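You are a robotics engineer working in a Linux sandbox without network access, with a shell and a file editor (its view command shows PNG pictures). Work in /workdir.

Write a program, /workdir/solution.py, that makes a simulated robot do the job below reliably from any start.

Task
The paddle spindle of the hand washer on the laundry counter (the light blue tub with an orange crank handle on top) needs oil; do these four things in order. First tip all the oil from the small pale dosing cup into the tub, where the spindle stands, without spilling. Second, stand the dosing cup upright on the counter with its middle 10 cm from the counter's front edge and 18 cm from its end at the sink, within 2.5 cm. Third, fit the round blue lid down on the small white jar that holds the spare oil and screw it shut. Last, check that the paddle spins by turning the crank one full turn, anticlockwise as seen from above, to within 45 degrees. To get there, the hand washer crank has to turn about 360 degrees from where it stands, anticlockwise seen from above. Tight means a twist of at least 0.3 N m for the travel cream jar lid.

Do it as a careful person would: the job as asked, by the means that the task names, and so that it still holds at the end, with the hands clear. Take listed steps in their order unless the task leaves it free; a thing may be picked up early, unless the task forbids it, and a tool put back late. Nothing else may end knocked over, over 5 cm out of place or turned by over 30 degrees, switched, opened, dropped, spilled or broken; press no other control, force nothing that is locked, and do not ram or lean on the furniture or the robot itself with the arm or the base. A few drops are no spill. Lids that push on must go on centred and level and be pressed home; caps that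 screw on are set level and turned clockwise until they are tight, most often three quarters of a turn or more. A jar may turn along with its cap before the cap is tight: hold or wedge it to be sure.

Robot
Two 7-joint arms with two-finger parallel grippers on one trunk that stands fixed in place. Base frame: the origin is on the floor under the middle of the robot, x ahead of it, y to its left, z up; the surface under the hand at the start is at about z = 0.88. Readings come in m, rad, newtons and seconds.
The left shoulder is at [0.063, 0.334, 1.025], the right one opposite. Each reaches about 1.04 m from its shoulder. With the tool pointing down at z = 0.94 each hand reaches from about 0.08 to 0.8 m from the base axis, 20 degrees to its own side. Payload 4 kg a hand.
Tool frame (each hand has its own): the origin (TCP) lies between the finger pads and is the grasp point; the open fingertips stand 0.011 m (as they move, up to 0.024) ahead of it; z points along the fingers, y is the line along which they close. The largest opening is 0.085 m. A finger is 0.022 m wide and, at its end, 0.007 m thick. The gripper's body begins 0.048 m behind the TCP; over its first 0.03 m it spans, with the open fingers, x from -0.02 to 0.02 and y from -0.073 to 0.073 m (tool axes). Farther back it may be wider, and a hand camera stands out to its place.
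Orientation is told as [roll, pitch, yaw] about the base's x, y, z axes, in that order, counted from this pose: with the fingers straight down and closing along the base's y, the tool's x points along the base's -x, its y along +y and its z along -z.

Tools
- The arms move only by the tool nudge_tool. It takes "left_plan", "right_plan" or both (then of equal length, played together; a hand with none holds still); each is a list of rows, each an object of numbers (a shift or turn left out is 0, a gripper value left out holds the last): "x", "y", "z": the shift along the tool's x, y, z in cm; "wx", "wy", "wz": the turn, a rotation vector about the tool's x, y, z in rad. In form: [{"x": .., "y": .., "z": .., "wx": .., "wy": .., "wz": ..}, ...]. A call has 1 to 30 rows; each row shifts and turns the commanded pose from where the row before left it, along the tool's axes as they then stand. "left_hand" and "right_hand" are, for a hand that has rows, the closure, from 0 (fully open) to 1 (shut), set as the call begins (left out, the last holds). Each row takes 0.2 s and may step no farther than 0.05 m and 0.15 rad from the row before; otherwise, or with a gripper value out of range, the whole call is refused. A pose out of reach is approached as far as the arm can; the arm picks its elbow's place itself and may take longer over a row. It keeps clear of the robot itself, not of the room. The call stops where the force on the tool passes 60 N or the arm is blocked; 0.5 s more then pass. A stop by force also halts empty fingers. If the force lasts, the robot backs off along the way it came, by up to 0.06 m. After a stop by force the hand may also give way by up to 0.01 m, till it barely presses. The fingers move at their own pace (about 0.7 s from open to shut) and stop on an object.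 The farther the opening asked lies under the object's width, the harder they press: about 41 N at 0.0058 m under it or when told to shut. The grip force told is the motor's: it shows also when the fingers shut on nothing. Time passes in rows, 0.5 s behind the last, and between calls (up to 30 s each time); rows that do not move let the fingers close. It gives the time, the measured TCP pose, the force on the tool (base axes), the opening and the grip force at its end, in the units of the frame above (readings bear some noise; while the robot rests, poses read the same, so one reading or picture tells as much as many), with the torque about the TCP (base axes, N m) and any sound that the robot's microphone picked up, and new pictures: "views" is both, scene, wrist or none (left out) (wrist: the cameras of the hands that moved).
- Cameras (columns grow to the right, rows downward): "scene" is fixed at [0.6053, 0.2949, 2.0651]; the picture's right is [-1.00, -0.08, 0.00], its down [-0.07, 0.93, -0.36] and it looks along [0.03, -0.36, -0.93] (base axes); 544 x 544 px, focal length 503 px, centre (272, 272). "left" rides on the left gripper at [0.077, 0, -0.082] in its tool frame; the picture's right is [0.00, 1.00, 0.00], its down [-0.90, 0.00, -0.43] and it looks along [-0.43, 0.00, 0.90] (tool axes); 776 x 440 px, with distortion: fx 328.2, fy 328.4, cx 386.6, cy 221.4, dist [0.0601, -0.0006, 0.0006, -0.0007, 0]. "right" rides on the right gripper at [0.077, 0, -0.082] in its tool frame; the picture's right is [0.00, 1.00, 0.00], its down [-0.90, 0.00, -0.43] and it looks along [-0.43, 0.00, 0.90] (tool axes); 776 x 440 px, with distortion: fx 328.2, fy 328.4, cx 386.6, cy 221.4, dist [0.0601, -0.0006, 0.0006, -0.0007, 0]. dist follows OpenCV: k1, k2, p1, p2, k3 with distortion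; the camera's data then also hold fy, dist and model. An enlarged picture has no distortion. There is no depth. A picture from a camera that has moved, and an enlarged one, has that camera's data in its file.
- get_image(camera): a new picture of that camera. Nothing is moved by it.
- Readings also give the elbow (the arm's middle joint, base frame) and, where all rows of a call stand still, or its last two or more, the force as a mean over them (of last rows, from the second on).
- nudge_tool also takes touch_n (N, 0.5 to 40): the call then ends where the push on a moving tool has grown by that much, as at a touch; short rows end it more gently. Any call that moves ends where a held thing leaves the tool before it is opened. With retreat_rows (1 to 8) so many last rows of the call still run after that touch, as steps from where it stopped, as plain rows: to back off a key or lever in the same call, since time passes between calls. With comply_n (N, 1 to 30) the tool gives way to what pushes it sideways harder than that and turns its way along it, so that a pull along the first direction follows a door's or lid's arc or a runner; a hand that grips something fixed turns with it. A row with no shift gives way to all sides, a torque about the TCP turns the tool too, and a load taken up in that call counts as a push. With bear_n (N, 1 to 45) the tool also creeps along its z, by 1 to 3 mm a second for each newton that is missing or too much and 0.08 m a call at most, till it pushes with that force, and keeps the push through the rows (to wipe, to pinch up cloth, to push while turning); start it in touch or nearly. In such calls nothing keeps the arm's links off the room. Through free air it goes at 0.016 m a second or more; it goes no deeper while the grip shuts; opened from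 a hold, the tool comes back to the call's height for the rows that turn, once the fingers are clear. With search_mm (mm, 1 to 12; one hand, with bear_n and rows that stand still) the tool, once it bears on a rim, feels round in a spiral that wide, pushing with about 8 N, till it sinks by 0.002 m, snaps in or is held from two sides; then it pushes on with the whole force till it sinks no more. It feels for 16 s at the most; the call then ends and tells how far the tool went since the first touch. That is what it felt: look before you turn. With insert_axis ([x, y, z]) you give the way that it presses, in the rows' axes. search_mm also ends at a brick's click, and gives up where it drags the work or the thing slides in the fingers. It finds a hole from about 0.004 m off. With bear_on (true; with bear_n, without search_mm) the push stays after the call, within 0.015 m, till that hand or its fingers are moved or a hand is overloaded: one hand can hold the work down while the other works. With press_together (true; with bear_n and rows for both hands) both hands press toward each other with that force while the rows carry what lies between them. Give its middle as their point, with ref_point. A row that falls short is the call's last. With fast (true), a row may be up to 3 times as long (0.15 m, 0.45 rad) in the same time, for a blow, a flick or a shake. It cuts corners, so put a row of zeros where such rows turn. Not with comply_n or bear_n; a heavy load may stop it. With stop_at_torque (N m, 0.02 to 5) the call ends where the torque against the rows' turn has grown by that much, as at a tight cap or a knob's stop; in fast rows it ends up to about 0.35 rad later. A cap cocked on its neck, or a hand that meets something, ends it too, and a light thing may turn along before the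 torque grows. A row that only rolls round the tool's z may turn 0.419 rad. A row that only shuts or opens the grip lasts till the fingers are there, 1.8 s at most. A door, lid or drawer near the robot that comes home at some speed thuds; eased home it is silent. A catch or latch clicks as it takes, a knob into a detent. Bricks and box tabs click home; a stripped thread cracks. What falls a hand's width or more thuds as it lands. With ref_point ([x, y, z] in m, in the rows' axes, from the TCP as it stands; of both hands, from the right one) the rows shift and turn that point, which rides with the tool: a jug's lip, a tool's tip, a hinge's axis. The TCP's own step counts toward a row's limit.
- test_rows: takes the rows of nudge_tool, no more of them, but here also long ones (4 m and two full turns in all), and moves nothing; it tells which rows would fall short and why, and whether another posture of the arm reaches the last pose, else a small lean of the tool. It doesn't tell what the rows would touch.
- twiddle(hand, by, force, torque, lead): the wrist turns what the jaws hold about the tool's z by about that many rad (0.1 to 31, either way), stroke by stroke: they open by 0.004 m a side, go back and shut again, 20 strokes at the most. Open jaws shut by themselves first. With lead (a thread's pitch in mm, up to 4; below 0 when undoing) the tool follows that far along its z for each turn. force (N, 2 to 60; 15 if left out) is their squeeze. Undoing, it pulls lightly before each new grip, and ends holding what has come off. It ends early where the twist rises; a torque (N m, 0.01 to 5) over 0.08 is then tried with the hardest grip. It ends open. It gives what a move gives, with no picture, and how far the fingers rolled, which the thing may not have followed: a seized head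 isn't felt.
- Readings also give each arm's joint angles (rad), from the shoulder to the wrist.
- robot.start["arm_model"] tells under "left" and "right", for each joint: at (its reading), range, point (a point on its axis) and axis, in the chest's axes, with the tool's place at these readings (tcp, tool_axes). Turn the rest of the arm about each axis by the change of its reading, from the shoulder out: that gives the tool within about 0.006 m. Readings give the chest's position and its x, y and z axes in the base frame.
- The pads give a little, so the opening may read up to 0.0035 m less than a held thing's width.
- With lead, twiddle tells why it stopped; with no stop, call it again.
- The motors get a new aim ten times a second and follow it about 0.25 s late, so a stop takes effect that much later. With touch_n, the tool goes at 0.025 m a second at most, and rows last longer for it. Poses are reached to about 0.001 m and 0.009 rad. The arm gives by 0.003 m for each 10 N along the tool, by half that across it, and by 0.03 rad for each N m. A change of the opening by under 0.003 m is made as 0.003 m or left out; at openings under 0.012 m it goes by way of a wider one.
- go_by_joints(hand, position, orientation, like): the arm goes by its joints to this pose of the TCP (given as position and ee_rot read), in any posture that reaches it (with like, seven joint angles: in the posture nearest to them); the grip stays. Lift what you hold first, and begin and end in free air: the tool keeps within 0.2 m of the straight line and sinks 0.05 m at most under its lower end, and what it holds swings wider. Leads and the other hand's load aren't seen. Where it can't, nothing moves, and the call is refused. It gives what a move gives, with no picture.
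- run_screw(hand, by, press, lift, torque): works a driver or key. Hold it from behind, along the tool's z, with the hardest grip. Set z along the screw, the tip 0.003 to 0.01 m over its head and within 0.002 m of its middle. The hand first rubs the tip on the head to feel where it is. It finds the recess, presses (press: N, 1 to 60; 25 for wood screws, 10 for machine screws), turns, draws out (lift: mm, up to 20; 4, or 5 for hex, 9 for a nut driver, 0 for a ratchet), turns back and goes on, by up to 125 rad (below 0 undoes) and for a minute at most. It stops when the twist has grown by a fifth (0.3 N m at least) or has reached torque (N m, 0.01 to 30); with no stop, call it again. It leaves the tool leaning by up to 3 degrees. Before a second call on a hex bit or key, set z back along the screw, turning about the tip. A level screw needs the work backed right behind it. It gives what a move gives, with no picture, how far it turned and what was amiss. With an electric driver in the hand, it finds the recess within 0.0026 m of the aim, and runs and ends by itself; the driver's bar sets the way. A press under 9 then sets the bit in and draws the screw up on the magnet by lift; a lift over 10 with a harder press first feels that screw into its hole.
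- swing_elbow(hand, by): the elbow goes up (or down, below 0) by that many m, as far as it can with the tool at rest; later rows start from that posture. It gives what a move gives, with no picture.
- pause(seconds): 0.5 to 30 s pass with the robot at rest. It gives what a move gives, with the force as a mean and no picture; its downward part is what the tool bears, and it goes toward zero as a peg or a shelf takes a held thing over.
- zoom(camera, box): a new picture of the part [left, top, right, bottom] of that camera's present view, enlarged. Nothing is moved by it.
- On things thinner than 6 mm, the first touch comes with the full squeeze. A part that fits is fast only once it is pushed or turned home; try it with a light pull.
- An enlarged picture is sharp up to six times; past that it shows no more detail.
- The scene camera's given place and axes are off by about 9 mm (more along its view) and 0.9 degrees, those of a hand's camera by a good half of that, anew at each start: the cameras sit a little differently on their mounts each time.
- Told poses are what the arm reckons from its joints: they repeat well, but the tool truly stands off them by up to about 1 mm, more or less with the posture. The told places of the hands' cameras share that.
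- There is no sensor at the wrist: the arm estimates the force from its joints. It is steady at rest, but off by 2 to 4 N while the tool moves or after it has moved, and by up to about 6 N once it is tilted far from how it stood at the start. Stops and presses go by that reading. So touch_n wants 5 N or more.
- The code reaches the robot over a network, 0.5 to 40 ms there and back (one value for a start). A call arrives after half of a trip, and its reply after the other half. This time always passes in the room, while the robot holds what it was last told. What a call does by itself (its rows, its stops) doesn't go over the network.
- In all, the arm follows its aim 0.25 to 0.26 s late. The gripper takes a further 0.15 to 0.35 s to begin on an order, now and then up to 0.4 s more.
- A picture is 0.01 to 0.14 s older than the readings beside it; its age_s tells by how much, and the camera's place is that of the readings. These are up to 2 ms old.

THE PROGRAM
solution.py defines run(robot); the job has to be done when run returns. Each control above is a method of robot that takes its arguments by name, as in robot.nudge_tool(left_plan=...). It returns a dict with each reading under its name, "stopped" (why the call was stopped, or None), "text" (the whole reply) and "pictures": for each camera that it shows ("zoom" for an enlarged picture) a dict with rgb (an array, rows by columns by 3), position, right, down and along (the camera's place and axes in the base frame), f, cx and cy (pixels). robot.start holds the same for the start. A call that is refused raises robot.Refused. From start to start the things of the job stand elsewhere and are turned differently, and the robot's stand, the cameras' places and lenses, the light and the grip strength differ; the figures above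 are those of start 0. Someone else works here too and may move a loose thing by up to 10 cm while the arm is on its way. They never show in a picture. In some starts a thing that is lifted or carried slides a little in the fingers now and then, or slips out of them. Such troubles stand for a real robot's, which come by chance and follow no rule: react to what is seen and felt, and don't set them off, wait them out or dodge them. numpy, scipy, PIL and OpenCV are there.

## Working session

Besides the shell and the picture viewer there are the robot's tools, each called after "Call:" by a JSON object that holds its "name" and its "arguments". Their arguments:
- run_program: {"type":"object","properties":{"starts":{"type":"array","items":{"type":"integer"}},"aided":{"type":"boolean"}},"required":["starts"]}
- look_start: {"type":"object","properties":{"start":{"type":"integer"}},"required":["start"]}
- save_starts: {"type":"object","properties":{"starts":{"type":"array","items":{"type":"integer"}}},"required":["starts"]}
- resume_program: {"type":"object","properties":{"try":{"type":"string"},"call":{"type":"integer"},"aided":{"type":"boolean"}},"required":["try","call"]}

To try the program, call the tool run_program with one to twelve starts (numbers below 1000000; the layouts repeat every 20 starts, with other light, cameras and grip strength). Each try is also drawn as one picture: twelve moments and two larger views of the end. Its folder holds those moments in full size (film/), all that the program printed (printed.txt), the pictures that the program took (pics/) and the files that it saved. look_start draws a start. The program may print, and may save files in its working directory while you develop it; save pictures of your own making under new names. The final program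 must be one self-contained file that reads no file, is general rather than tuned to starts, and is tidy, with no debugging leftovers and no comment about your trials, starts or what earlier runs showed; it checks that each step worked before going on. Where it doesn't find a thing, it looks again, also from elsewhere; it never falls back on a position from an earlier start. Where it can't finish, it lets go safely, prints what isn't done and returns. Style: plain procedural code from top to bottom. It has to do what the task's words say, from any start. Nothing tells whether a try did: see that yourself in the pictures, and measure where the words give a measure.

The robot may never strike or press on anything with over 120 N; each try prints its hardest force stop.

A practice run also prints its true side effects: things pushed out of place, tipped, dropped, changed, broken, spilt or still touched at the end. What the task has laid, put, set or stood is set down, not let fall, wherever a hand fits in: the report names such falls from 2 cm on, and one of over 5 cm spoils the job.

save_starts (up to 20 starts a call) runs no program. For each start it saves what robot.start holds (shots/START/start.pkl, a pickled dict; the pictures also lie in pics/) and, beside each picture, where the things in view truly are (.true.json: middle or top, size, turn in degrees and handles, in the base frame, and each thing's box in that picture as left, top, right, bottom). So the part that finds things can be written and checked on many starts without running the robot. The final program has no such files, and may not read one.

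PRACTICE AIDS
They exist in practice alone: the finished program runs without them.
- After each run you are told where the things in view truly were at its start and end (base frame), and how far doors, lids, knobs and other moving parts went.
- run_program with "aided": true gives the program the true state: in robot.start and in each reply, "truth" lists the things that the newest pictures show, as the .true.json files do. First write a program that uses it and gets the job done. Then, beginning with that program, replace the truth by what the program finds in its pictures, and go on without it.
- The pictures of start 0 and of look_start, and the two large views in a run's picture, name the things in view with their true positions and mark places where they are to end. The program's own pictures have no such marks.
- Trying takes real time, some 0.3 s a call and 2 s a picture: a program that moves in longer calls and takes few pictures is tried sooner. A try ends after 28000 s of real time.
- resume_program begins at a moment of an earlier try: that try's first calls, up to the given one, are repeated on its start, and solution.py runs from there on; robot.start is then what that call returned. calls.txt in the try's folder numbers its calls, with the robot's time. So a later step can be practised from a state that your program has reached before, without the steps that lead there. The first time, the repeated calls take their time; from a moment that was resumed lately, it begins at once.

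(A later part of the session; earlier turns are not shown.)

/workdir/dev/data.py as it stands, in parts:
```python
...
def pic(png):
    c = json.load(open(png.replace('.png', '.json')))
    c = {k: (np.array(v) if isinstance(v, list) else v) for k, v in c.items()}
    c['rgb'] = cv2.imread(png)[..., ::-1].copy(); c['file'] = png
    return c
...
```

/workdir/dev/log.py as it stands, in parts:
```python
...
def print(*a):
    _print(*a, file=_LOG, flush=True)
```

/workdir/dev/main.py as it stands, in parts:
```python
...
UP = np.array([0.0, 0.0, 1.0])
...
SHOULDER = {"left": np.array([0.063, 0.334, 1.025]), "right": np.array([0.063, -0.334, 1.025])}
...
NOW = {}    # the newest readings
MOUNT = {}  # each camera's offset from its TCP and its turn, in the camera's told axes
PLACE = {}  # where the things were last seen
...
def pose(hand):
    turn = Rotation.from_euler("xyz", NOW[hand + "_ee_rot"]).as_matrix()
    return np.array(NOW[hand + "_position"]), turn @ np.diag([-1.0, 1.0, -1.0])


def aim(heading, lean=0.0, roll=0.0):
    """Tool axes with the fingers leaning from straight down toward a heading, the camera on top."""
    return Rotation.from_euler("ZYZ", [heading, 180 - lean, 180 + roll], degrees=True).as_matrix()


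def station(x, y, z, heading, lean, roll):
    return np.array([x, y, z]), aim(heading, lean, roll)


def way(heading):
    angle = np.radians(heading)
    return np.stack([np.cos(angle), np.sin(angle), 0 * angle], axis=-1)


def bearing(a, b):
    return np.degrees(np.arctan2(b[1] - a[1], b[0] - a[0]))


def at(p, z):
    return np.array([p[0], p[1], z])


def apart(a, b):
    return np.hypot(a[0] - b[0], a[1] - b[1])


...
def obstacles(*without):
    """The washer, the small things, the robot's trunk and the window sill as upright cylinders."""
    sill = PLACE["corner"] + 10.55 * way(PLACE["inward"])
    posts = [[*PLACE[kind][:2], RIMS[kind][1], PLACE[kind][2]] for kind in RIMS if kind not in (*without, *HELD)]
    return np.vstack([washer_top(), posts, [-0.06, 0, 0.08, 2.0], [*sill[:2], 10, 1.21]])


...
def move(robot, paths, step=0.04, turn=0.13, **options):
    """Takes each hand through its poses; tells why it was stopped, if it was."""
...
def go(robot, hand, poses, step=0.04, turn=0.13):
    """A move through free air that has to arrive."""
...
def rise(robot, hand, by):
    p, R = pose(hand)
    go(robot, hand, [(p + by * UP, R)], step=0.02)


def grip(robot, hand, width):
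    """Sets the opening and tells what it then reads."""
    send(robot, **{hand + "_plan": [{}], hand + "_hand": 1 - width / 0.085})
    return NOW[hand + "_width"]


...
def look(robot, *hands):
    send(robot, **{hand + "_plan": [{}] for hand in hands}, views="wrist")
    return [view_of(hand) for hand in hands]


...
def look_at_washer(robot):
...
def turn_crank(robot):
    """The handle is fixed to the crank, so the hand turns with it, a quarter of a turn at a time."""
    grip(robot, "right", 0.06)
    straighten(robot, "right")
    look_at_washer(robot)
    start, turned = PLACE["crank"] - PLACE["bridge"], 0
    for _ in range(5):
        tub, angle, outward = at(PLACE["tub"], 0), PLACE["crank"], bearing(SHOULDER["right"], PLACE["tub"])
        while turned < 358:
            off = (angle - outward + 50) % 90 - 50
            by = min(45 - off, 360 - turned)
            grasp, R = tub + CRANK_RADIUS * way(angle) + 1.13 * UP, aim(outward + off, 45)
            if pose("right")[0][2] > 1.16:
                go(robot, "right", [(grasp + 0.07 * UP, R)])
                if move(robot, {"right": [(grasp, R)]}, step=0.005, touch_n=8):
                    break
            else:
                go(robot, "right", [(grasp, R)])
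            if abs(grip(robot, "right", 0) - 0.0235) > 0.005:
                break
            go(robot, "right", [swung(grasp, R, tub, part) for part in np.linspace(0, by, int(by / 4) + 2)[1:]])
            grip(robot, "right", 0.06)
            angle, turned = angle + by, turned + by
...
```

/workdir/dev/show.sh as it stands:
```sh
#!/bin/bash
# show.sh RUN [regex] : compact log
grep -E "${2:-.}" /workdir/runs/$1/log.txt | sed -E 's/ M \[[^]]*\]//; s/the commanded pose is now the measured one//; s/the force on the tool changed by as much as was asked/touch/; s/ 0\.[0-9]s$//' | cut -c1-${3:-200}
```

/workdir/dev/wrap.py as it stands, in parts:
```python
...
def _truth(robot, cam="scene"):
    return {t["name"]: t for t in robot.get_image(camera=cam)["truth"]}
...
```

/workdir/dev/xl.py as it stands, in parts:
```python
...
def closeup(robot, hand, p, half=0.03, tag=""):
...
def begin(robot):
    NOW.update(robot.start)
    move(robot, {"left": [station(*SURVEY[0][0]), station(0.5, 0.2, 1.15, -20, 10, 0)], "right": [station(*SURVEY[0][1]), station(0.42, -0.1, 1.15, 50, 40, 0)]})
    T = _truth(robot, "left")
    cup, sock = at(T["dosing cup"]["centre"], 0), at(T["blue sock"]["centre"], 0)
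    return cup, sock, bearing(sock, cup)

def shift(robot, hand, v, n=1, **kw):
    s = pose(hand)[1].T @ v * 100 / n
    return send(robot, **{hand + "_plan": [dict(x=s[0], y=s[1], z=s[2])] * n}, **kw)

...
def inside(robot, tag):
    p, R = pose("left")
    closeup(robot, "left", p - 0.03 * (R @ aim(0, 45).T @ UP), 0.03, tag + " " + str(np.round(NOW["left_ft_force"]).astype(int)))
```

View /tmp/m.png

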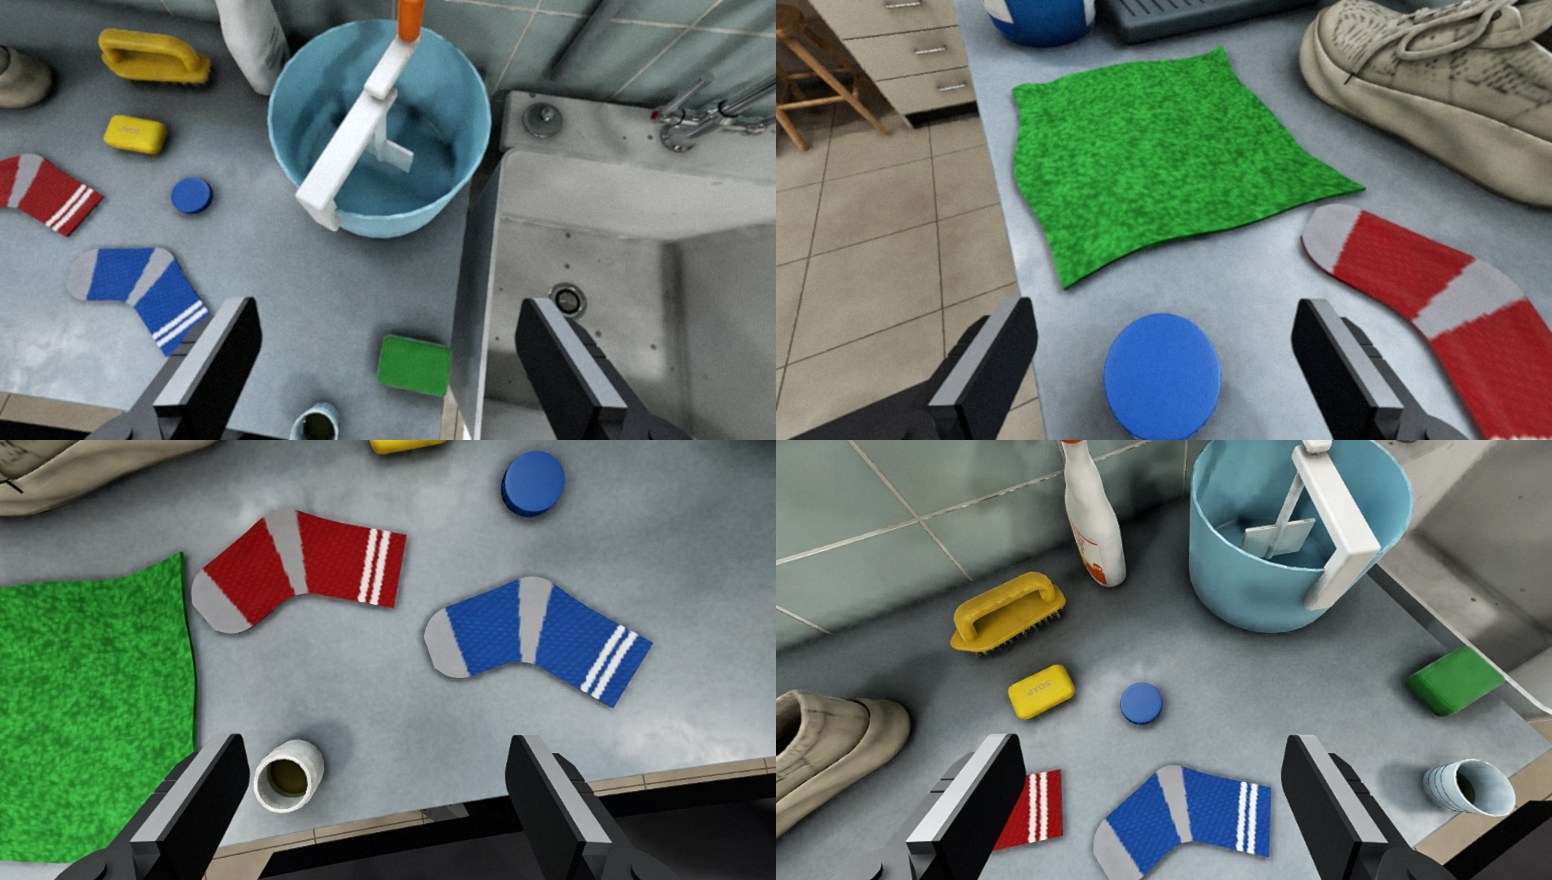

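```bash
cd /workdir/dev; python - <<'E'
s=open('main.py').read()
s=s.replace('''                go(robot, "right", [(grasp + 0.07 * UP, R)])
''','''                go(robot, "right", [(grasp - 0.08 * R[:, 2], R)])
''')
s=s.replace('''        grip(robot, "right", 0.06)
        rise(robot, "right", 0.08)
        look_at_washer(robot)
''','''        grip(robot, "right", 0.06)
        back_off(robot, "right", 0.08)
        look_at_washer(robot)
''')
s=s.replace('''def grip(robot, hand, width):''','''def back_off(robot, hand, by):
    p, R = pose(hand)
    go(robot, hand, [(p - by * R[:, 2], R)], step=0.02)


def grip(robot, hand, width):''')
open('main.py','w').write(s)
E
cat > x12.py <<'E'

def experiment(robot):
    NOW.update(robot.start)
    MOUNT.update({'left': np.array([ 0.0023, -0.0357, -0.0978, -0.0014,  0.0001, -0.0056]), 'right': np.array([-0.002 , -0.0372, -0.0973, -0.0058,  0.0041, -0.0045])})
    PLACE.update(cup=np.array([0.378, -0.181, 0.935]), jar=np.array([0.347, 0.339, 0.927]), lid=np.array([0.347, 0.339, 0.931]), tub=np.array([0.744, -0.227, 1.04]), crank=339., bridge=163., corner=np.array([0.2762, -0.366, 0]), inward=-0.5)
    turn_crank(robot)
    go(robot, "right", [station(0.66, -0.25, 1.22, 10, 70, 0)])
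    look(robot, "right")
    go(robot, "right", [station(0.60, -0.2, 1.17, 10, 90, 0)])
    look(robot, "right")
E
cat main.py x12.py wrap.py > ../solution.py
```

```text
(no output)
```

Call:
{"name": "resume_program", "arguments": {"try": "055_start110", "call": 89, "aided": true}}

```text
start 110: the program ran to its end; ended at 286 s after 34 calls; force stops 0; side effects: none; picture: runs/056_start110/film.png
truly, at the start (base frame, m): dosing cup middle [0.307, -0.211, 0.908], turned -138.0 degrees; hand washer middle [0.677, -0.219, 0.98], turned 71.0 degrees; laundry counter top [0.428, 0.38, 0.88], turned -90.0 degrees; travel cream jar middle [0.344, 0.339, 0.903], turned 165.0 degrees; hand washer crank middle [0.702, -0.227, 1.028], turned to 0.0 degrees (shut 0.0, open 360.0); blue sock middle [0.428, 0.085, 0.883], its own corners [[0.478, 0.161, 0.883], [0.419, 0.184, 0.883], [0.35, 0.018, 0.883], [0.406, -0.029, 0.883]], 100% lying open; scouring sponge middle [0.4, -0.32, 0.896]; travel cream jar lid middle [0.58, 0.06, 0.886], turned 90.0 degrees
truly, at the end (base frame, m): dosing cup middle [0.378, -0.181, 0.908], turned -133.0 degrees; hand washer middle [0.731, -0.232, 0.98], turned 75.0 degrees; laundry counter top [0.428, 0.38, 0.88], turned -90.0 degrees; travel cream jar middle [0.347, 0.339, 0.903], turned 161.0 degrees; hand washer crank middle [0.757, -0.238, 1.028], turned to 361.3 degrees (shut 0.0, open 360.0); travel cream jar lid middle [0.347, 0.339, 0.924], turned -156.0 degrees; red sock middle [0.536, 0.304, 0.883], its own corners [[0.557, 0.392, 0.883], [0.494, 0.394, 0.883], [0.486, 0.214, 0.883], [0.555, 0.189, 0.883]], 100% lying open; green flannel middle [0.437, 0.553, 0.883], its own corners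 [[0.575, 0.411, 0.886], [0.581, 0.67, 0.888], [0.317, 0.684, 0.883], [0.309, 0.424, 0.883]], 100% lying open; canvas shoe middle [0.7, 0.48, 0.943], turned 98.0 degrees; mould remover spray trigger middle [0.867, 0.0, 1.105], turned to -0.0 degrees (shut 0.0, open 20.0); scouring sponge middle [0.4, -0.32, 0.896]; mould remover spray middle [0.83, 0.0, 1.015], turned -180.0 degrees; laundry soap bar middle [0.66, 0.17, 0.893], turned 90.0 degrees; blue sock middle [0.428, 0.085, 0.883], its own corners [[0.478, 0.161, 0.883], [0.419, 0.184, 0.883], [0.35, 0.018, 0.883], [0.406, -0.029, 0.883]], 100% lying open
truly, parts that move: hand washer crank turns from 0 (shut) to 360 (open) degrees: 0 at the start, -0.3 to 361.3 on the way, 361.3 at the end; tap spout turns from 0 (shut) to 60 (open) degrees: 0 at the start, 0 to 0 on the way, 0 at the end; right laundry counter door turns from 0 (shut) to 100 (open) degrees: 0 at the start, 0 to 0 on the way, 0 at the end; top middle laundry counter drawer slides from 0 (shut) to 380 (open) mm: 0 at the start, 0 to 0 on the way, 0 at the end; mould remover spray trigger turns from 0 (shut) to 20 (open) degrees: -0 at the start, -0 to -0 on the way, -0 at the end; hot tap turns from 0 (shut) to 85 (open) degrees: 0 at the start, 0 to 0 on the way, 0 at the end
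```

```bash
cd /workdir/dev; ./show.sh 056_start110 "turn_crank|MOVED|washer T" 150 | sed -E 's/q \[[^]]*\] //' | head -32; python - <<'E'
import cv2, numpy as np, glob
from data import pic
def proj(P,p):
    d=p-P['position']; x,y=(d@P['right'])/(d@P['along']),(d@P['down'])/(d@P['along'])
    r2=x*x+y*y; k=1+P['dist'][0]*r2+P['dist'][1]*r2*r2
    return int(P['cx']+P['f']*x*k), int(P['cy']+P['fy']*y*k)
ims=[]
L=sorted(glob.glob('../runs/056_start110/pics/*_right.png'))
for f in L[-2:]:
    P=pic(f); im=P['rgb'][...,::-1].copy()
    for z,c in ((1.2,(0,0,255)),(1.17,(0,255,0))):
        for y in np.arange(-0.5,0.6,0.03):
            p=np.array([0.837,y,z])
            if (p-P['position'])@P['along']>0.05: cv2.circle(im,proj(P,p),2,c,-1)
    ims.append(im)
cv2.imwrite('/tmp/m.png',np.hstack(ims[:2]))
E
```

```text
1 turn_crank:811 r t211.7 [0.675, -0.2396, 1.3004] F [-1.5, 0.1, 1.1] w 0.0605 0.2 {right: 1, right_hand: 0.294} 
  > find_washer True crank 339.0 bridge 163.0 TRUE 342 162.0
6 turn_crank:822 r t219.8 [0.7494, -0.23, 1.187] F [-0.7, 0.9, 1.8] w 0.0605 0.1 {right: 5} 
7 turn_crank:823 r t224.4 [0.8031, -0.248, 1.1307] F [-0.8, 0.9, 1.8] w 0.0605 0.1 {right: 17, touch_n: 8} 
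8 turn_crank:827 r t226.0 [0.8027, -0.2478, 1.1305] F [0.3, 0.1, 1.9] w 0.0235 36.1 {right: 1, right_hand: 1.0} 
9 turn_crank:829 r t230.3 [0.7807, -0.1778, 1.1307] F [-2.6, -1.5, 1.4] w 0.0231 35.9 {right: 19} 
10 turn_crank:830 r t232.0 [0.7806, -0.1777, 1.1307] F [0.1, 0.4, 1.2] w 0.0609 0.0 {right: 1, right_hand: 0.294} 
11 turn_crank:826 r t235.2 [0.7818, -0.1753, 1.1289] F [-0.7, 1.3, 1.0] w 0.0609 0.0 {right: 13} 
12 turn_crank:827 r t237.2 [0.7814, -0.1762, 1.1292] F [-2.3, -0.5, 1.0] w 0.0235 35.7 {right: 1, right_hand: 1.0} 
13 turn_crank:829 r t242.3 [0.6953, -0.1879, 1.1295] F [2.0, -0.4, 1.3] w 0.0235 36.3 {right: 23} 
   MOVED hand washer [0.741, -0.228, 0.98] -> [0.742, -0.219, 0.98] 0
14 turn_crank:830 r t243.8 [0.6947, -0.1875, 1.1297] F [0.3, 0.8, 1.5] w 0.0595 0.0 {right: 1, right_hand: 0.294} 
15 turn_crank:826 r t247.1 [0.6931, -0.1901, 1.1299] F [-0.5, 1.1, 1.2] w 0.0595 0.0 {right: 13} 
16 turn_crank:827 r t248.8 [0.6928, -0.1902, 1.1304] F [-1.0, 1.2, 1.2] w 0.0231 35.5 {right: 1, right_hand: 1.0} 
17 turn_crank:829 r t253.9 [0.7076, -0.2762, 1.1307] F [0.1, 3.2, 4.2] w 0.0231 35.9 {right: 23} 
   MOVED hand washer [0.741, -0.219, 0.98] -> [0.732, -0.219, 0.98] 0
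18 turn_crank:830 r t255.2 [0.7069, -0.2777, 1.1297] F [-1.2, 1.5, 2.4] w 0.0605 0.0 {right: 1, right_hand: 0.294} 
19 turn_crank:826 r t258.6 [0.7069, -0.2784, 1.1304] F [-0.3, 0.8, 1.2] w 0.0605 0.1 {right: 13} 
20 turn_crank:827 r t259.9 [0.7074, -0.2767, 1.1304] F [1.1, 2.8, 1.5] w 0.0231 36.0 {right: 1, right_hand: 1.0} 
21 turn_crank:829 r t265.1 [0.7922, -0.2647, 1.131] F [-3.4, 2.5, 2.5] w 0.0231 35.5 {right: 23} 
   MOVED hand washer [0.731, -0.22, 0.98] -> [0.73, -0.231, 0.98] 0
22 turn_crank:830 r t266.4 [0.7935, -0.2663, 1.13] F [-1.1, 1.4, 1.4] w 0.0605 0.2 {right: 1, right_hand: 0.294} 
23 turn_crank:826 r t269.7 [0.7948, -0.2643, 1.1297] F [-0.8, 1.5, 1.3] w 0.0605 0.1 {right: 13} 
24 turn_crank:827 r t271.2 [0.7947, -0.2644, 1.1299] F [-0.7, 1.5, 1.6] w 0.0231 35.4 {right: 1, right_hand: 1.0} 
25 turn_crank:829 r t272.6 [0.8019, -0.2487, 1.1299] F [-2.7, 1.7, 2.5] w 0.0231 35.6 {right: 4} 
26 turn_crank:830 r t273.9 [0.8026, -0.2497, 1.1301] F [-1.0, 1.1, 2.3] w 0.0605 0.1 {right: 1, right_hand: 0.294} 
27 turn_crank:832 r t274.6 [0.8026, -0.2497, 1.1302] F [-0.7, 1.2, 2.5] w 0.0605 0.1 {right: 1, right_hand: 0.294} 
28 turn_crank:833 r t276.1 [0.7497, -0.2294, 1.187] F [-0.8, 0.7, 1.2] w 0.0605 0.0 {right: 5} 
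  > find_washer True crank 347.0 bridge 165.0 TRUE 347 165.0
```

View /tmp/m.png

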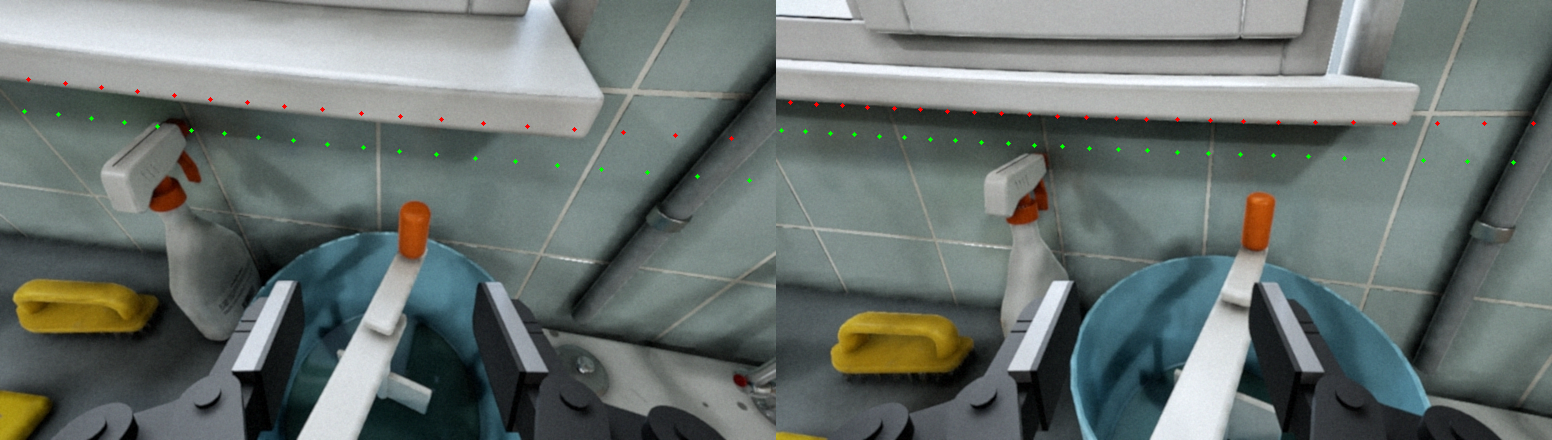

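```bash
cd /workdir/dev; python - <<'E'
s=open('main.py').read()
s=s.replace("[*sill[:2], 10, 1.21]","[*sill[:2], 10, 1.235]")
s=s.replace('''bearing(SHOULDER["right"], PLACE["tub"])
        while turned < 358:''','''bearing(SHOULDER["right"], PLACE["tub"])
        lean = np.interp(apart(tub, SHOULDER["right"]), (0.6, 0.68), (45, 56))  # keeps the camera off the window sill
        while turned < 358:''')
s=s.replace("aim(outward + off, 45)","aim(outward + off, lean)")
s=s.replace('''if pose("right")[0][2] > 1.16:''','''if pose("right")[0][2] > 1.2:''')
open('main.py','w').write(s)
E
cat > x12.py <<'E'

def setup(robot, z=0.910, dist=0.06, heading=62):
    cup, sock, h = begin(robot)
    g, R = cup + z * UP, aim(h - 90, 45)
    grip(robot, "right", 0)
    finger = aim(heading, 65)
    pin = at(cup, 0.895) - dist * way(h) - 0.015 * finger[:, 2]
    go(robot, "right", [(pin + 0.15 * UP - 0.12 * way(heading), finger)])
    go(robot, "left", [(g + 0.1 * UP, R), (g, R)], step=0.02)
    grip(robot, "left", 0)
    print("h", round(h), "grip", NOW["left_finger_force"])
    go(robot, "right", [(pin + 0.015 * UP, finger)], step=0.02)
    move(robot, {"right": [(pin - 0.015 * UP, finger)]}, step=0.002, touch_n=8)
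    return cup, sock, h

def line(robot, h, tag):
    T = _truth(robot, "right"); s, c = T.get("blue sock", {}), T.get("dosing cup", {})
    f = np.array(NOW["left_ft_force"]); r = np.array(NOW["right_ft_force"])
    print(tag, "L", round(f @ way(h)), round(f[2]), "R", round(r @ way(h)), round(r[2]), "tilt", c.get("tilt"), "sock", s.get("centre", [0, 0])[:2], "w", NOW["left_width"])

def experiment(robot):
    cup, sock, h = setup(robot)
    shift(robot, "right", -0.031 * UP, 6)
    shift(robot, "left", 0.003 * UP, 2)
    line(robot, h, "pinned")
    for k in range(12):
        shift(robot, "left", 0.004 * way(h), 3)
        line(robot, h, k)
        if NOW["stopped"] or (k > 3 and np.array(NOW["left_ft_force"]) @ way(h) > -4): break
    inside(robot, "end")
E
cat main.py xl.py x12.py wrap.py > ../solution.py
```

```text
(no output)
```

Call:
{"name": "run_program", "arguments": {"starts": [35], "aided": true}}

```text
start 35: the program ran to its end; ended at 37 s after 37 calls; force stops 0; side effects: dose cup is still touched; sock blue is still touched; picture: runs/057_start35/film.png
truly, at the start (base frame, m): dosing cup middle [0.499, 0.162, 0.909], turned -49.0 degrees; hand washer middle [0.665, -0.163, 0.98], turned 166.0 degrees; laundry counter top [0.428, 0.43, 0.88], turned -90.0 degrees; travel cream jar middle [0.304, 0.348, 0.903], turned -17.0 degrees; hand washer crank middle [0.672, -0.137, 1.028], turned to 0.0 degrees (shut 0.0, open 360.0); scouring sponge middle [0.4, -0.27, 0.896]; blue sock middle [0.428, 0.135, 0.883], its own corners [[0.477, 0.21, 0.883], [0.419, 0.234, 0.883], [0.35, 0.068, 0.883], [0.407, 0.021, 0.883]], 100% lying open
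truly, at the end (base frame, m): dosing cup middle [0.531, 0.17, 0.91], turned -52.0 degrees; hand washer middle [0.665, -0.163, 0.98], turned 166.0 degrees; laundry counter top [0.428, 0.43, 0.88], turned -90.0 degrees; travel cream jar middle [0.304, 0.348, 0.903], turned -17.0 degrees; hand washer crank middle [0.672, -0.137, 1.028], turned to 0.0 degrees (shut 0.0, open 360.0); blue sock middle [0.444, 0.136, 0.885], its own corners [[0.503, 0.203, 0.883], [0.442, 0.222, 0.883], [0.359, 0.077, 0.883], [0.414, 0.028, 0.884]], 93% lying open; travel cream jar lid middle [0.58, 0.11, 0.886], turned 90.0 degrees; laundry soap bar middle [0.66, 0.22, 0.893], turned 90.0 degrees; red sock middle [0.536, 0.354, 0.883], its own corners [[0.557, 0.442, 0.883], [0.494, 0.444, 0.883], [0.486, 0.265, 0.883], [0.555, 0.239, 0.883]], 100% lying open; scrubbing brush middle [0.78, 0.217, 0.922], turned 95.0 degrees; mould remover spray middle [0.83, 0.05, 1.015], turned -180.0 degrees; top middle laundry counter drawer middle [0.447, 0.43, 0.671], slid to 0.0 (shut 0.0, open 0.38); canvas shoe middle [0.7, 0.53, 0.943], turned 98.0 degrees; scouring sponge middle [0.4, -0.27, 0.896]; green flannel middle [0.437, 0.603, 0.883], its own corners [[0.574, 0.461, 0.886], [0.581, 0.721, 0.888], [0.317, 0.735, 0.883], [0.309, 0.475, 0.883]], 100% lying open
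truly, parts that move: hand washer crank turns from 0 (shut) to 360 (open) degrees: 0 at the start, 0 to 0 on the way, 0 at the end; top middle laundry counter drawer slides from 0 (shut) to 380 (open) mm: 0 at the start, 0 to 0 on the way, 0 at the end
h 21 grip 24.3
pinned L 1 -3 R -10 45 tilt 3 sock [0.429, 0.136] w 0.0528
0 L 0 -2 R -10 45 tilt 3 sock [0.429, 0.137] w 0.0528
1 L -2 1 R -10 45 tilt 3 sock [0.431, 0.137] w 0.0528
2 L -4 -1 R -9 45 tilt 3 sock [0.432, 0.137] w 0.0528
3 L -5 0 R -7 45 tilt 3 sock [0.433, 0.137] w 0.0528
4 L -6 -1 R -5 45 tilt 3 sock [0.434, 0.137] w 0.0528
5 L -7 0 R -4 44 tilt 3 sock [0.435, 0.137] w 0.0528
6 L -9 -2 R -2 44 tilt 4 sock [0.436, 0.137] w 0.0528
7 L -11 -2 R 0 44 tilt 4 sock [0.438, 0.137] w 0.0528
8 L -13 -2 R 2 43 tilt 4 sock [0.439, 0.137] w 0.0528
9 L -15 -1 R 3 42 tilt 5 sock [0.441, 0.137] w 0.0524
10 L -14 -3 R 3 42 tilt 5 sock [0.443, 0.136] w 0.0524
11 L -16 -1 R 5 42 tilt 6 sock [0.444, 0.136] w 0.0524
```

```bash
cd /workdir/dev; tail -4 ../runs/057_start35/calls.txt | cut -c1-150; cat > x13.py <<'E'

def experiment(robot):
    NOW.update(robot.start); h = 21
    for k in range(10):
        shift(robot, "left", 0.006 * way(h), 3)
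        line(robot, h, k)
        if k % 3 == 0: inside(robot, str(k)); closeup(robot, "right", at(pose("left")[0], 0.89) - 0.04 * way(h), 0.07)
        if NOW["stopped"] or (np.array(NOW["left_ft_force"]) @ way(h) > -4): break
    inside(robot, "end")
E
cat main.py xl.py x12.py x13.py wrap.py > ../solution.py; grep -n nudge ../runs/057_start35/calls.txt | tail -1 | cut -c1-100
```

```text
34 37.3 s nudge_tool
35 37.3 s get_image
36 37.3 s get_image
37 37.3 s zoom
34:34 37.3 s nudge_tool
```

Call:
{"name": "resume_program", "arguments": {"try": "057_start35", "call": 35, "aided": true}}

```text
start 35: the program ran to its end; ended at 40 s after 10 calls; force stops 0; side effects: dose cup is still touched; sock blue is still touched; picture: runs/058_start35/film.png
truly, at the start (base frame, m): dosing cup middle [0.499, 0.162, 0.909], turned -49.0 degrees; hand washer middle [0.665, -0.163, 0.98], turned 166.0 degrees; laundry counter top [0.428, 0.43, 0.88], turned -90.0 degrees; travel cream jar middle [0.304, 0.348, 0.903], turned -17.0 degrees; hand washer crank middle [0.672, -0.137, 1.028], turned to 0.0 degrees (shut 0.0, open 360.0); scouring sponge middle [0.4, -0.27, 0.896]; blue sock middle [0.428, 0.135, 0.883], its own corners [[0.477, 0.21, 0.883], [0.419, 0.234, 0.883], [0.35, 0.068, 0.883], [0.407, 0.021, 0.883]], 100% lying open
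truly, at the end (base frame, m): dosing cup middle [0.552, 0.182, 0.911], turned -51.0 degrees; hand washer middle [0.665, -0.163, 0.98], turned 166.0 degrees; laundry counter top [0.428, 0.43, 0.88], turned -90.0 degrees; travel cream jar middle [0.304, 0.348, 0.903], turned -17.0 degrees; hand washer crank middle [0.672, -0.137, 1.028], turned to 0.0 degrees (shut 0.0, open 360.0); blue sock middle [0.439, 0.139, 0.883], its own corners [[0.494, 0.21, 0.883], [0.437, 0.237, 0.883], [0.357, 0.075, 0.883], [0.414, 0.028, 0.884]], 100% lying open; travel cream jar lid middle [0.58, 0.11, 0.886], turned 90.0 degrees; laundry soap bar middle [0.66, 0.22, 0.893], turned 90.0 degrees; red sock middle [0.536, 0.354, 0.883], its own corners [[0.557, 0.442, 0.883], [0.494, 0.444, 0.883], [0.486, 0.265, 0.883], [0.555, 0.239, 0.883]], 100% lying open; scrubbing brush middle [0.78, 0.217, 0.922], turned 95.0 degrees; mould remover spray middle [0.83, 0.05, 1.015], turned -180.0 degrees; top middle laundry counter drawer middle [0.447, 0.43, 0.671], slid to 0.0 (shut 0.0, open 0.38); canvas shoe middle [0.7, 0.53, 0.943], turned 98.0 degrees; scouring sponge middle [0.4, -0.27, 0.896]; green flannel middle [0.437, 0.603, 0.883], its own corners [[0.574, 0.461, 0.886], [0.581, 0.721, 0.888], [0.317, 0.735, 0.883], [0.309, 0.475, 0.883]], 100% lying open
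truly, parts that move: hand washer crank turns from 0 (shut) to 360 (open) degrees: 0 at the start, 0 to 0 on the way, 0 at the end; top middle laundry counter drawer slides from 0 (shut) to 380 (open) mm: 0 at the start, 0 to 0 on the way, 0 at the end
0 L -15 -4 R 5 41 tilt 6 sock [0.445, 0.136] w 0.0524
1 L 2 -1 R 4 42 tilt 4 sock [0.439, 0.139] w 0.0528
```

```bash
cd /workdir/dev; cat > x13.py <<'E'

def experiment(robot):
    cup, sock, h = setup(robot)
    shift(robot, "right", -0.031 * UP, 6)
    shift(robot, "left", 0.003 * UP, 2)
    F = []
    for k in range(20):
        shift(robot, "left", 0.006 * way(h), 3)
        F.append(round(-np.array(NOW["left_ft_force"]) @ way(h)))
        if k in (5, 9, 13): line(robot, h, k); inside(robot, str(k)); closeup(robot, "right", at(pose("left")[0], 0.89) - 0.04 * way(h), 0.07)
        if NOW["stopped"] or (max(F) > 8 and F[-1] < 4) or F[-1] > 42: break
    print(F); line(robot, h, "end")
    inside(robot, "end"); closeup(robot, "right", at(pose("left")[0], 0.89) - 0.04 * way(h), 0.07)
E
cat main.py xl.py x12.py x13.py wrap.py > ../solution.py
```

```text
(no output)
```

Call:
{"name": "run_program", "arguments": {"starts": [29,48,55], "aided": true}}

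```text
start 29: the program ran to its end; ended at 37 s after 36 calls; force stops 0; side effects: dose cup is still touched; sock blue is still touched; picture: runs/059_start29/film.png
truly, at the start (base frame, m): dosing cup middle [0.502, 0.068, 0.911], turned -159.0 degrees; hand washer middle [0.636, -0.259, 0.98], turned 92.0 degrees; laundry counter top [0.428, 0.38, 0.88], turned -90.0 degrees; travel cream jar middle [0.392, 0.233, 0.903], turned 114.0 degrees; hand washer crank middle [0.663, -0.258, 1.028], turned to -0.0 degrees (shut 0.0, open 360.0); blue sock middle [0.429, 0.085, 0.883], its own corners [[0.478, 0.159, 0.883], [0.42, 0.182, 0.883], [0.352, 0.019, 0.883], [0.409, -0.028, 0.883]], 100% lying open; scouring sponge middle [0.4, -0.32, 0.896]; travel cream jar lid middle [0.58, 0.06, 0.886], turned 90.0 degrees; red sock middle [0.536, 0.304, 0.883], its own corners [[0.557, 0.392, 0.883], [0.494, 0.394, 0.883], [0.486, 0.215, 0.883], [0.555, 0.189, 0.883]], 100% lying open
truly, at the end (base frame, m): dosing cup middle [0.566, 0.055, 0.914], turned -158.0 degrees; hand washer middle [0.636, -0.259, 0.98], turned 92.0 degrees; laundry counter top [0.428, 0.38, 0.88], turned -90.0 degrees; travel cream jar middle [0.392, 0.233, 0.903], turned 114.0 degrees; hand washer crank middle [0.663, -0.258, 1.028], turned to -0.0 degrees (shut 0.0, open 360.0); blue sock middle [0.456, 0.081, 0.883], its own corners [[0.509, 0.148, 0.883], [0.454, 0.18, 0.883], [0.378, 0.016, 0.883], [0.435, -0.03, 0.883]], 100% lying open; travel cream jar lid middle [0.614, 0.068, 0.886], turned 96.0 degrees; laundry soap bar middle [0.66, 0.17, 0.893], turned 90.0 degrees; scrubbing brush middle [0.78, 0.167, 0.922], turned 95.0 degrees; red sock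 middle [0.536, 0.304, 0.883], its own corners [[0.557, 0.392, 0.883], [0.494, 0.394, 0.883], [0.486, 0.215, 0.883], [0.555, 0.189, 0.883]], 100% lying open; mould remover spray middle [0.83, 0.0, 1.015], turned -180.0 degrees; scouring sponge middle [0.4, -0.32, 0.896]; canvas shoe middle [0.7, 0.48, 0.943], turned 98.0 degrees
truly, parts that move: hand washer crank turns from 0 (shut) to 360 (open) degrees: -0 at the start, -0 to -0 on the way, -0 at the end; top middle laundry counter drawer slides from 0 (shut) to 380 (open) mm: 0 at the start, 0 to 0 on the way, 0 at the end
h -13 grip 26.9
5 L -21 1 R 9 42 tilt 6 sock [0.45, 0.083] w 0.0532
9 L -24 0 R 17 40 tilt 7 sock [0.461, 0.08] w 0.0532
[3, 7, 11, 14, 18, 21, 24, 20, 24, 24, -1]
end L 1 1 R 11 42 tilt 3 sock [0.456, 0.081] w 0.0543

start 48: the program ran to its end; ended at 35 s after 29 calls; force stops 0; side effects: dose cup is still touched; travel pot/cap is still touched; sock blue is still touched; picture: runs/059_start48/film.png
truly, at the start (base frame, m): dosing cup middle [0.498, 0.119, 0.911], turned 109.0 degrees; hand washer middle [0.655, -0.18, 0.98], turned -29.0 degrees; laundry counter top [0.428, 0.43, 0.88], turned -90.0 degrees; travel cream jar middle [0.423, 0.375, 0.903], turned -86.0 degrees; hand washer crank middle [0.642, -0.203, 1.028], turned to 0.0 degrees (shut 0.0, open 360.0); scouring sponge middle [0.4, -0.27, 0.896]; blue sock middle [0.429, 0.136, 0.883], its own corners [[0.477, 0.21, 0.883], [0.419, 0.235, 0.883], [0.354, 0.065, 0.883], [0.414, 0.022, 0.883]], 100% lying open; travel cream jar lid middle [0.58, 0.11, 0.886], turned 90.0 degrees
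truly, at the end (base frame, m): dosing cup middle [0.549, 0.105, 0.913], turned 110.0 degrees; hand washer middle [0.655, -0.18, 0.98], turned -29.0 degrees; laundry counter top [0.428, 0.43, 0.88], turned -90.0 degrees; travel cream jar middle [0.423, 0.375, 0.903], turned -86.0 degrees; hand washer crank middle [0.642, -0.203, 1.028], turned to 0.0 degrees (shut 0.0, open 360.0); blue sock middle [0.45, 0.135, 0.883], its own corners [[0.501, 0.204, 0.883], [0.445, 0.234, 0.883], [0.375, 0.069, 0.883], [0.433, 0.023, 0.883]], 100% lying open; travel cream jar lid middle [0.599, 0.112, 0.886], turned 93.0 degrees; laundry soap bar middle [0.66, 0.22, 0.893], turned 90.0 degrees; red sock middle [0.536, 0.354, 0.883], its own corners [[0.557, 0.442, 0.883], [0.494, 0.444, 0.883], [0.486, 0.264, 0.883], [0.555, 0.239, 0.883]], 100% lying open; scrubbing brush middle [0.78, 0.217, 0.922], turned 95.0 degrees; mould remover spray middle [0.83, 0.05, 1.015], turned -180.0 degrees; scouring sponge middle [0.4, -0.27, 0.896]
truly, parts that move: hand washer crank turns from 0 (shut) to 360 (open) degrees: 0 at the start, 0 to 0 on the way, 0 at the end; top middle laundry counter drawer slides from 0 (shut) to 380 (open) mm: 0 at the start, 0 to 0 on the way, 0 at the end
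h -14 grip 24.6
5 L -15 -2 R 8 40 tilt 6 sock [0.453, 0.133] w 0.0531
[4, 9, 13, 16, 19, 15, 13, 18, 3]
end L -3 0 R 8 39 tilt 4 sock [0.45, 0.135] w 0.0538

start 55: the program ran to its end; ended at 37 s after 35 calls; force stops 0; side effects: dose cup is still touched; sock blue is still touched; picture: runs/059_start55/film.png
truly, at the start (base frame, m): dosing cup middle [0.499, 0.162, 0.909], turned -49.0 degrees; hand washer middle [0.665, -0.163, 0.98], turned 166.0 degrees; laundry counter top [0.428, 0.43, 0.88], turned -90.0 degrees; travel cream jar middle [0.304, 0.348, 0.903], turned -17.0 degrees; hand washer crank middle [0.672, -0.137, 1.028], turned to 0.0 degrees (shut 0.0, open 360.0); blue sock middle [0.428, 0.135, 0.883], its own corners [[0.477, 0.21, 0.883], [0.419, 0.234, 0.883], [0.35, 0.068, 0.883], [0.407, 0.021, 0.883]], 100% lying open; scouring sponge middle [0.4, -0.27, 0.896]
truly, at the end (base frame, m): dosing cup middle [0.553, 0.183, 0.913], turned -49.0 degrees; hand washer middle [0.665, -0.163, 0.98], turned 166.0 degrees; laundry counter top [0.428, 0.43, 0.88], turned -90.0 degrees; travel cream jar middle [0.304, 0.348, 0.903], turned -17.0 degrees; hand washer crank middle [0.672, -0.137, 1.028], turned to 0.0 degrees (shut 0.0, open 360.0); blue sock middle [0.44, 0.14, 0.883], its own corners [[0.493, 0.214, 0.883], [0.434, 0.238, 0.883], [0.361, 0.073, 0.883], [0.42, 0.029, 0.883]], 100% lying open; travel cream jar lid middle [0.58, 0.11, 0.886], turned 90.0 degrees; laundry soap bar middle [0.66, 0.22, 0.893], turned 90.0 degrees; red sock middle [0.536, 0.354, 0.883], its own corners [[0.557, 0.442, 0.883], [0.494, 0.444, 0.883], [0.486, 0.265, 0.883], [0.555, 0.239, 0.883]], 100% lying open; scrubbing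 brush middle [0.78, 0.217, 0.922], turned 95.0 degrees; mould remover spray middle [0.83, 0.05, 1.015], turned -180.0 degrees; canvas shoe middle [0.7, 0.53, 0.943], turned 98.0 degrees; scouring sponge middle [0.4, -0.27, 0.896]; green flannel middle [0.437, 0.603, 0.883], its own corners [[0.574, 0.461, 0.886], [0.581, 0.721, 0.888], [0.317, 0.735, 0.883], [0.309, 0.475, 0.883]], 100% lying open
truly, parts that move: hand washer crank turns from 0 (shut) to 360 (open) degrees: 0 at the start, 0 to 0 on the way, 0 at the end; top middle laundry counter drawer slides from 0 (shut) to 380 (open) mm: 0 at the start, 0 to 0 on the way, 0 at the end
h 21 grip 42.0
5 L -17 -1 R 6 40 tilt 4 sock [0.441, 0.137] w 0.0528
9 L -1 -1 R 12 38 tilt 3 sock [0.44, 0.14] w 0.0528
[2, 4, 7, 10, 13, 17, 20, 22, 20, 1]
end L -1 -1 R 12 38 tilt 3 sock [0.44, 0.14] w 0.0528
```

```bash
cd /workdir/dev; ./show.sh 059_start29 " r t" 150 | sed -E 's/q \[[^]]*\] //' | tail -4; python -c "
import cv2
a=cv2.imread('../runs/059_start29/close.png'); cv2.imwrite('/tmp/m.png',cv2.resize(a,None,fx=0.75,fy=0.75))"
```

```text
4 experiment:963 r t9.5 [0.382, -0.0358, 1.0517] F [-0.4, -0.4, 1.3] w 0.0 23.1 {right: 4} 
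7 experiment:963 r t17.5 [0.4372, 0.0698, 0.9159] F [0.2, -1.6, 1.0] w 0.0 22.8 {right: 9} 
8 experiment:963 r t20.4 [0.4376, 0.0696, 0.903] F [1.0, 0.3, 4.4] w 0.0 23.6 {right: 15, touch_n: 8} stopped in row 
9 experiment:964 r t22.1 [0.4382, 0.0697, 0.9005] F [-7.5, -12.9, 47.5] w 0.0 23.8 {right: 6} 
```

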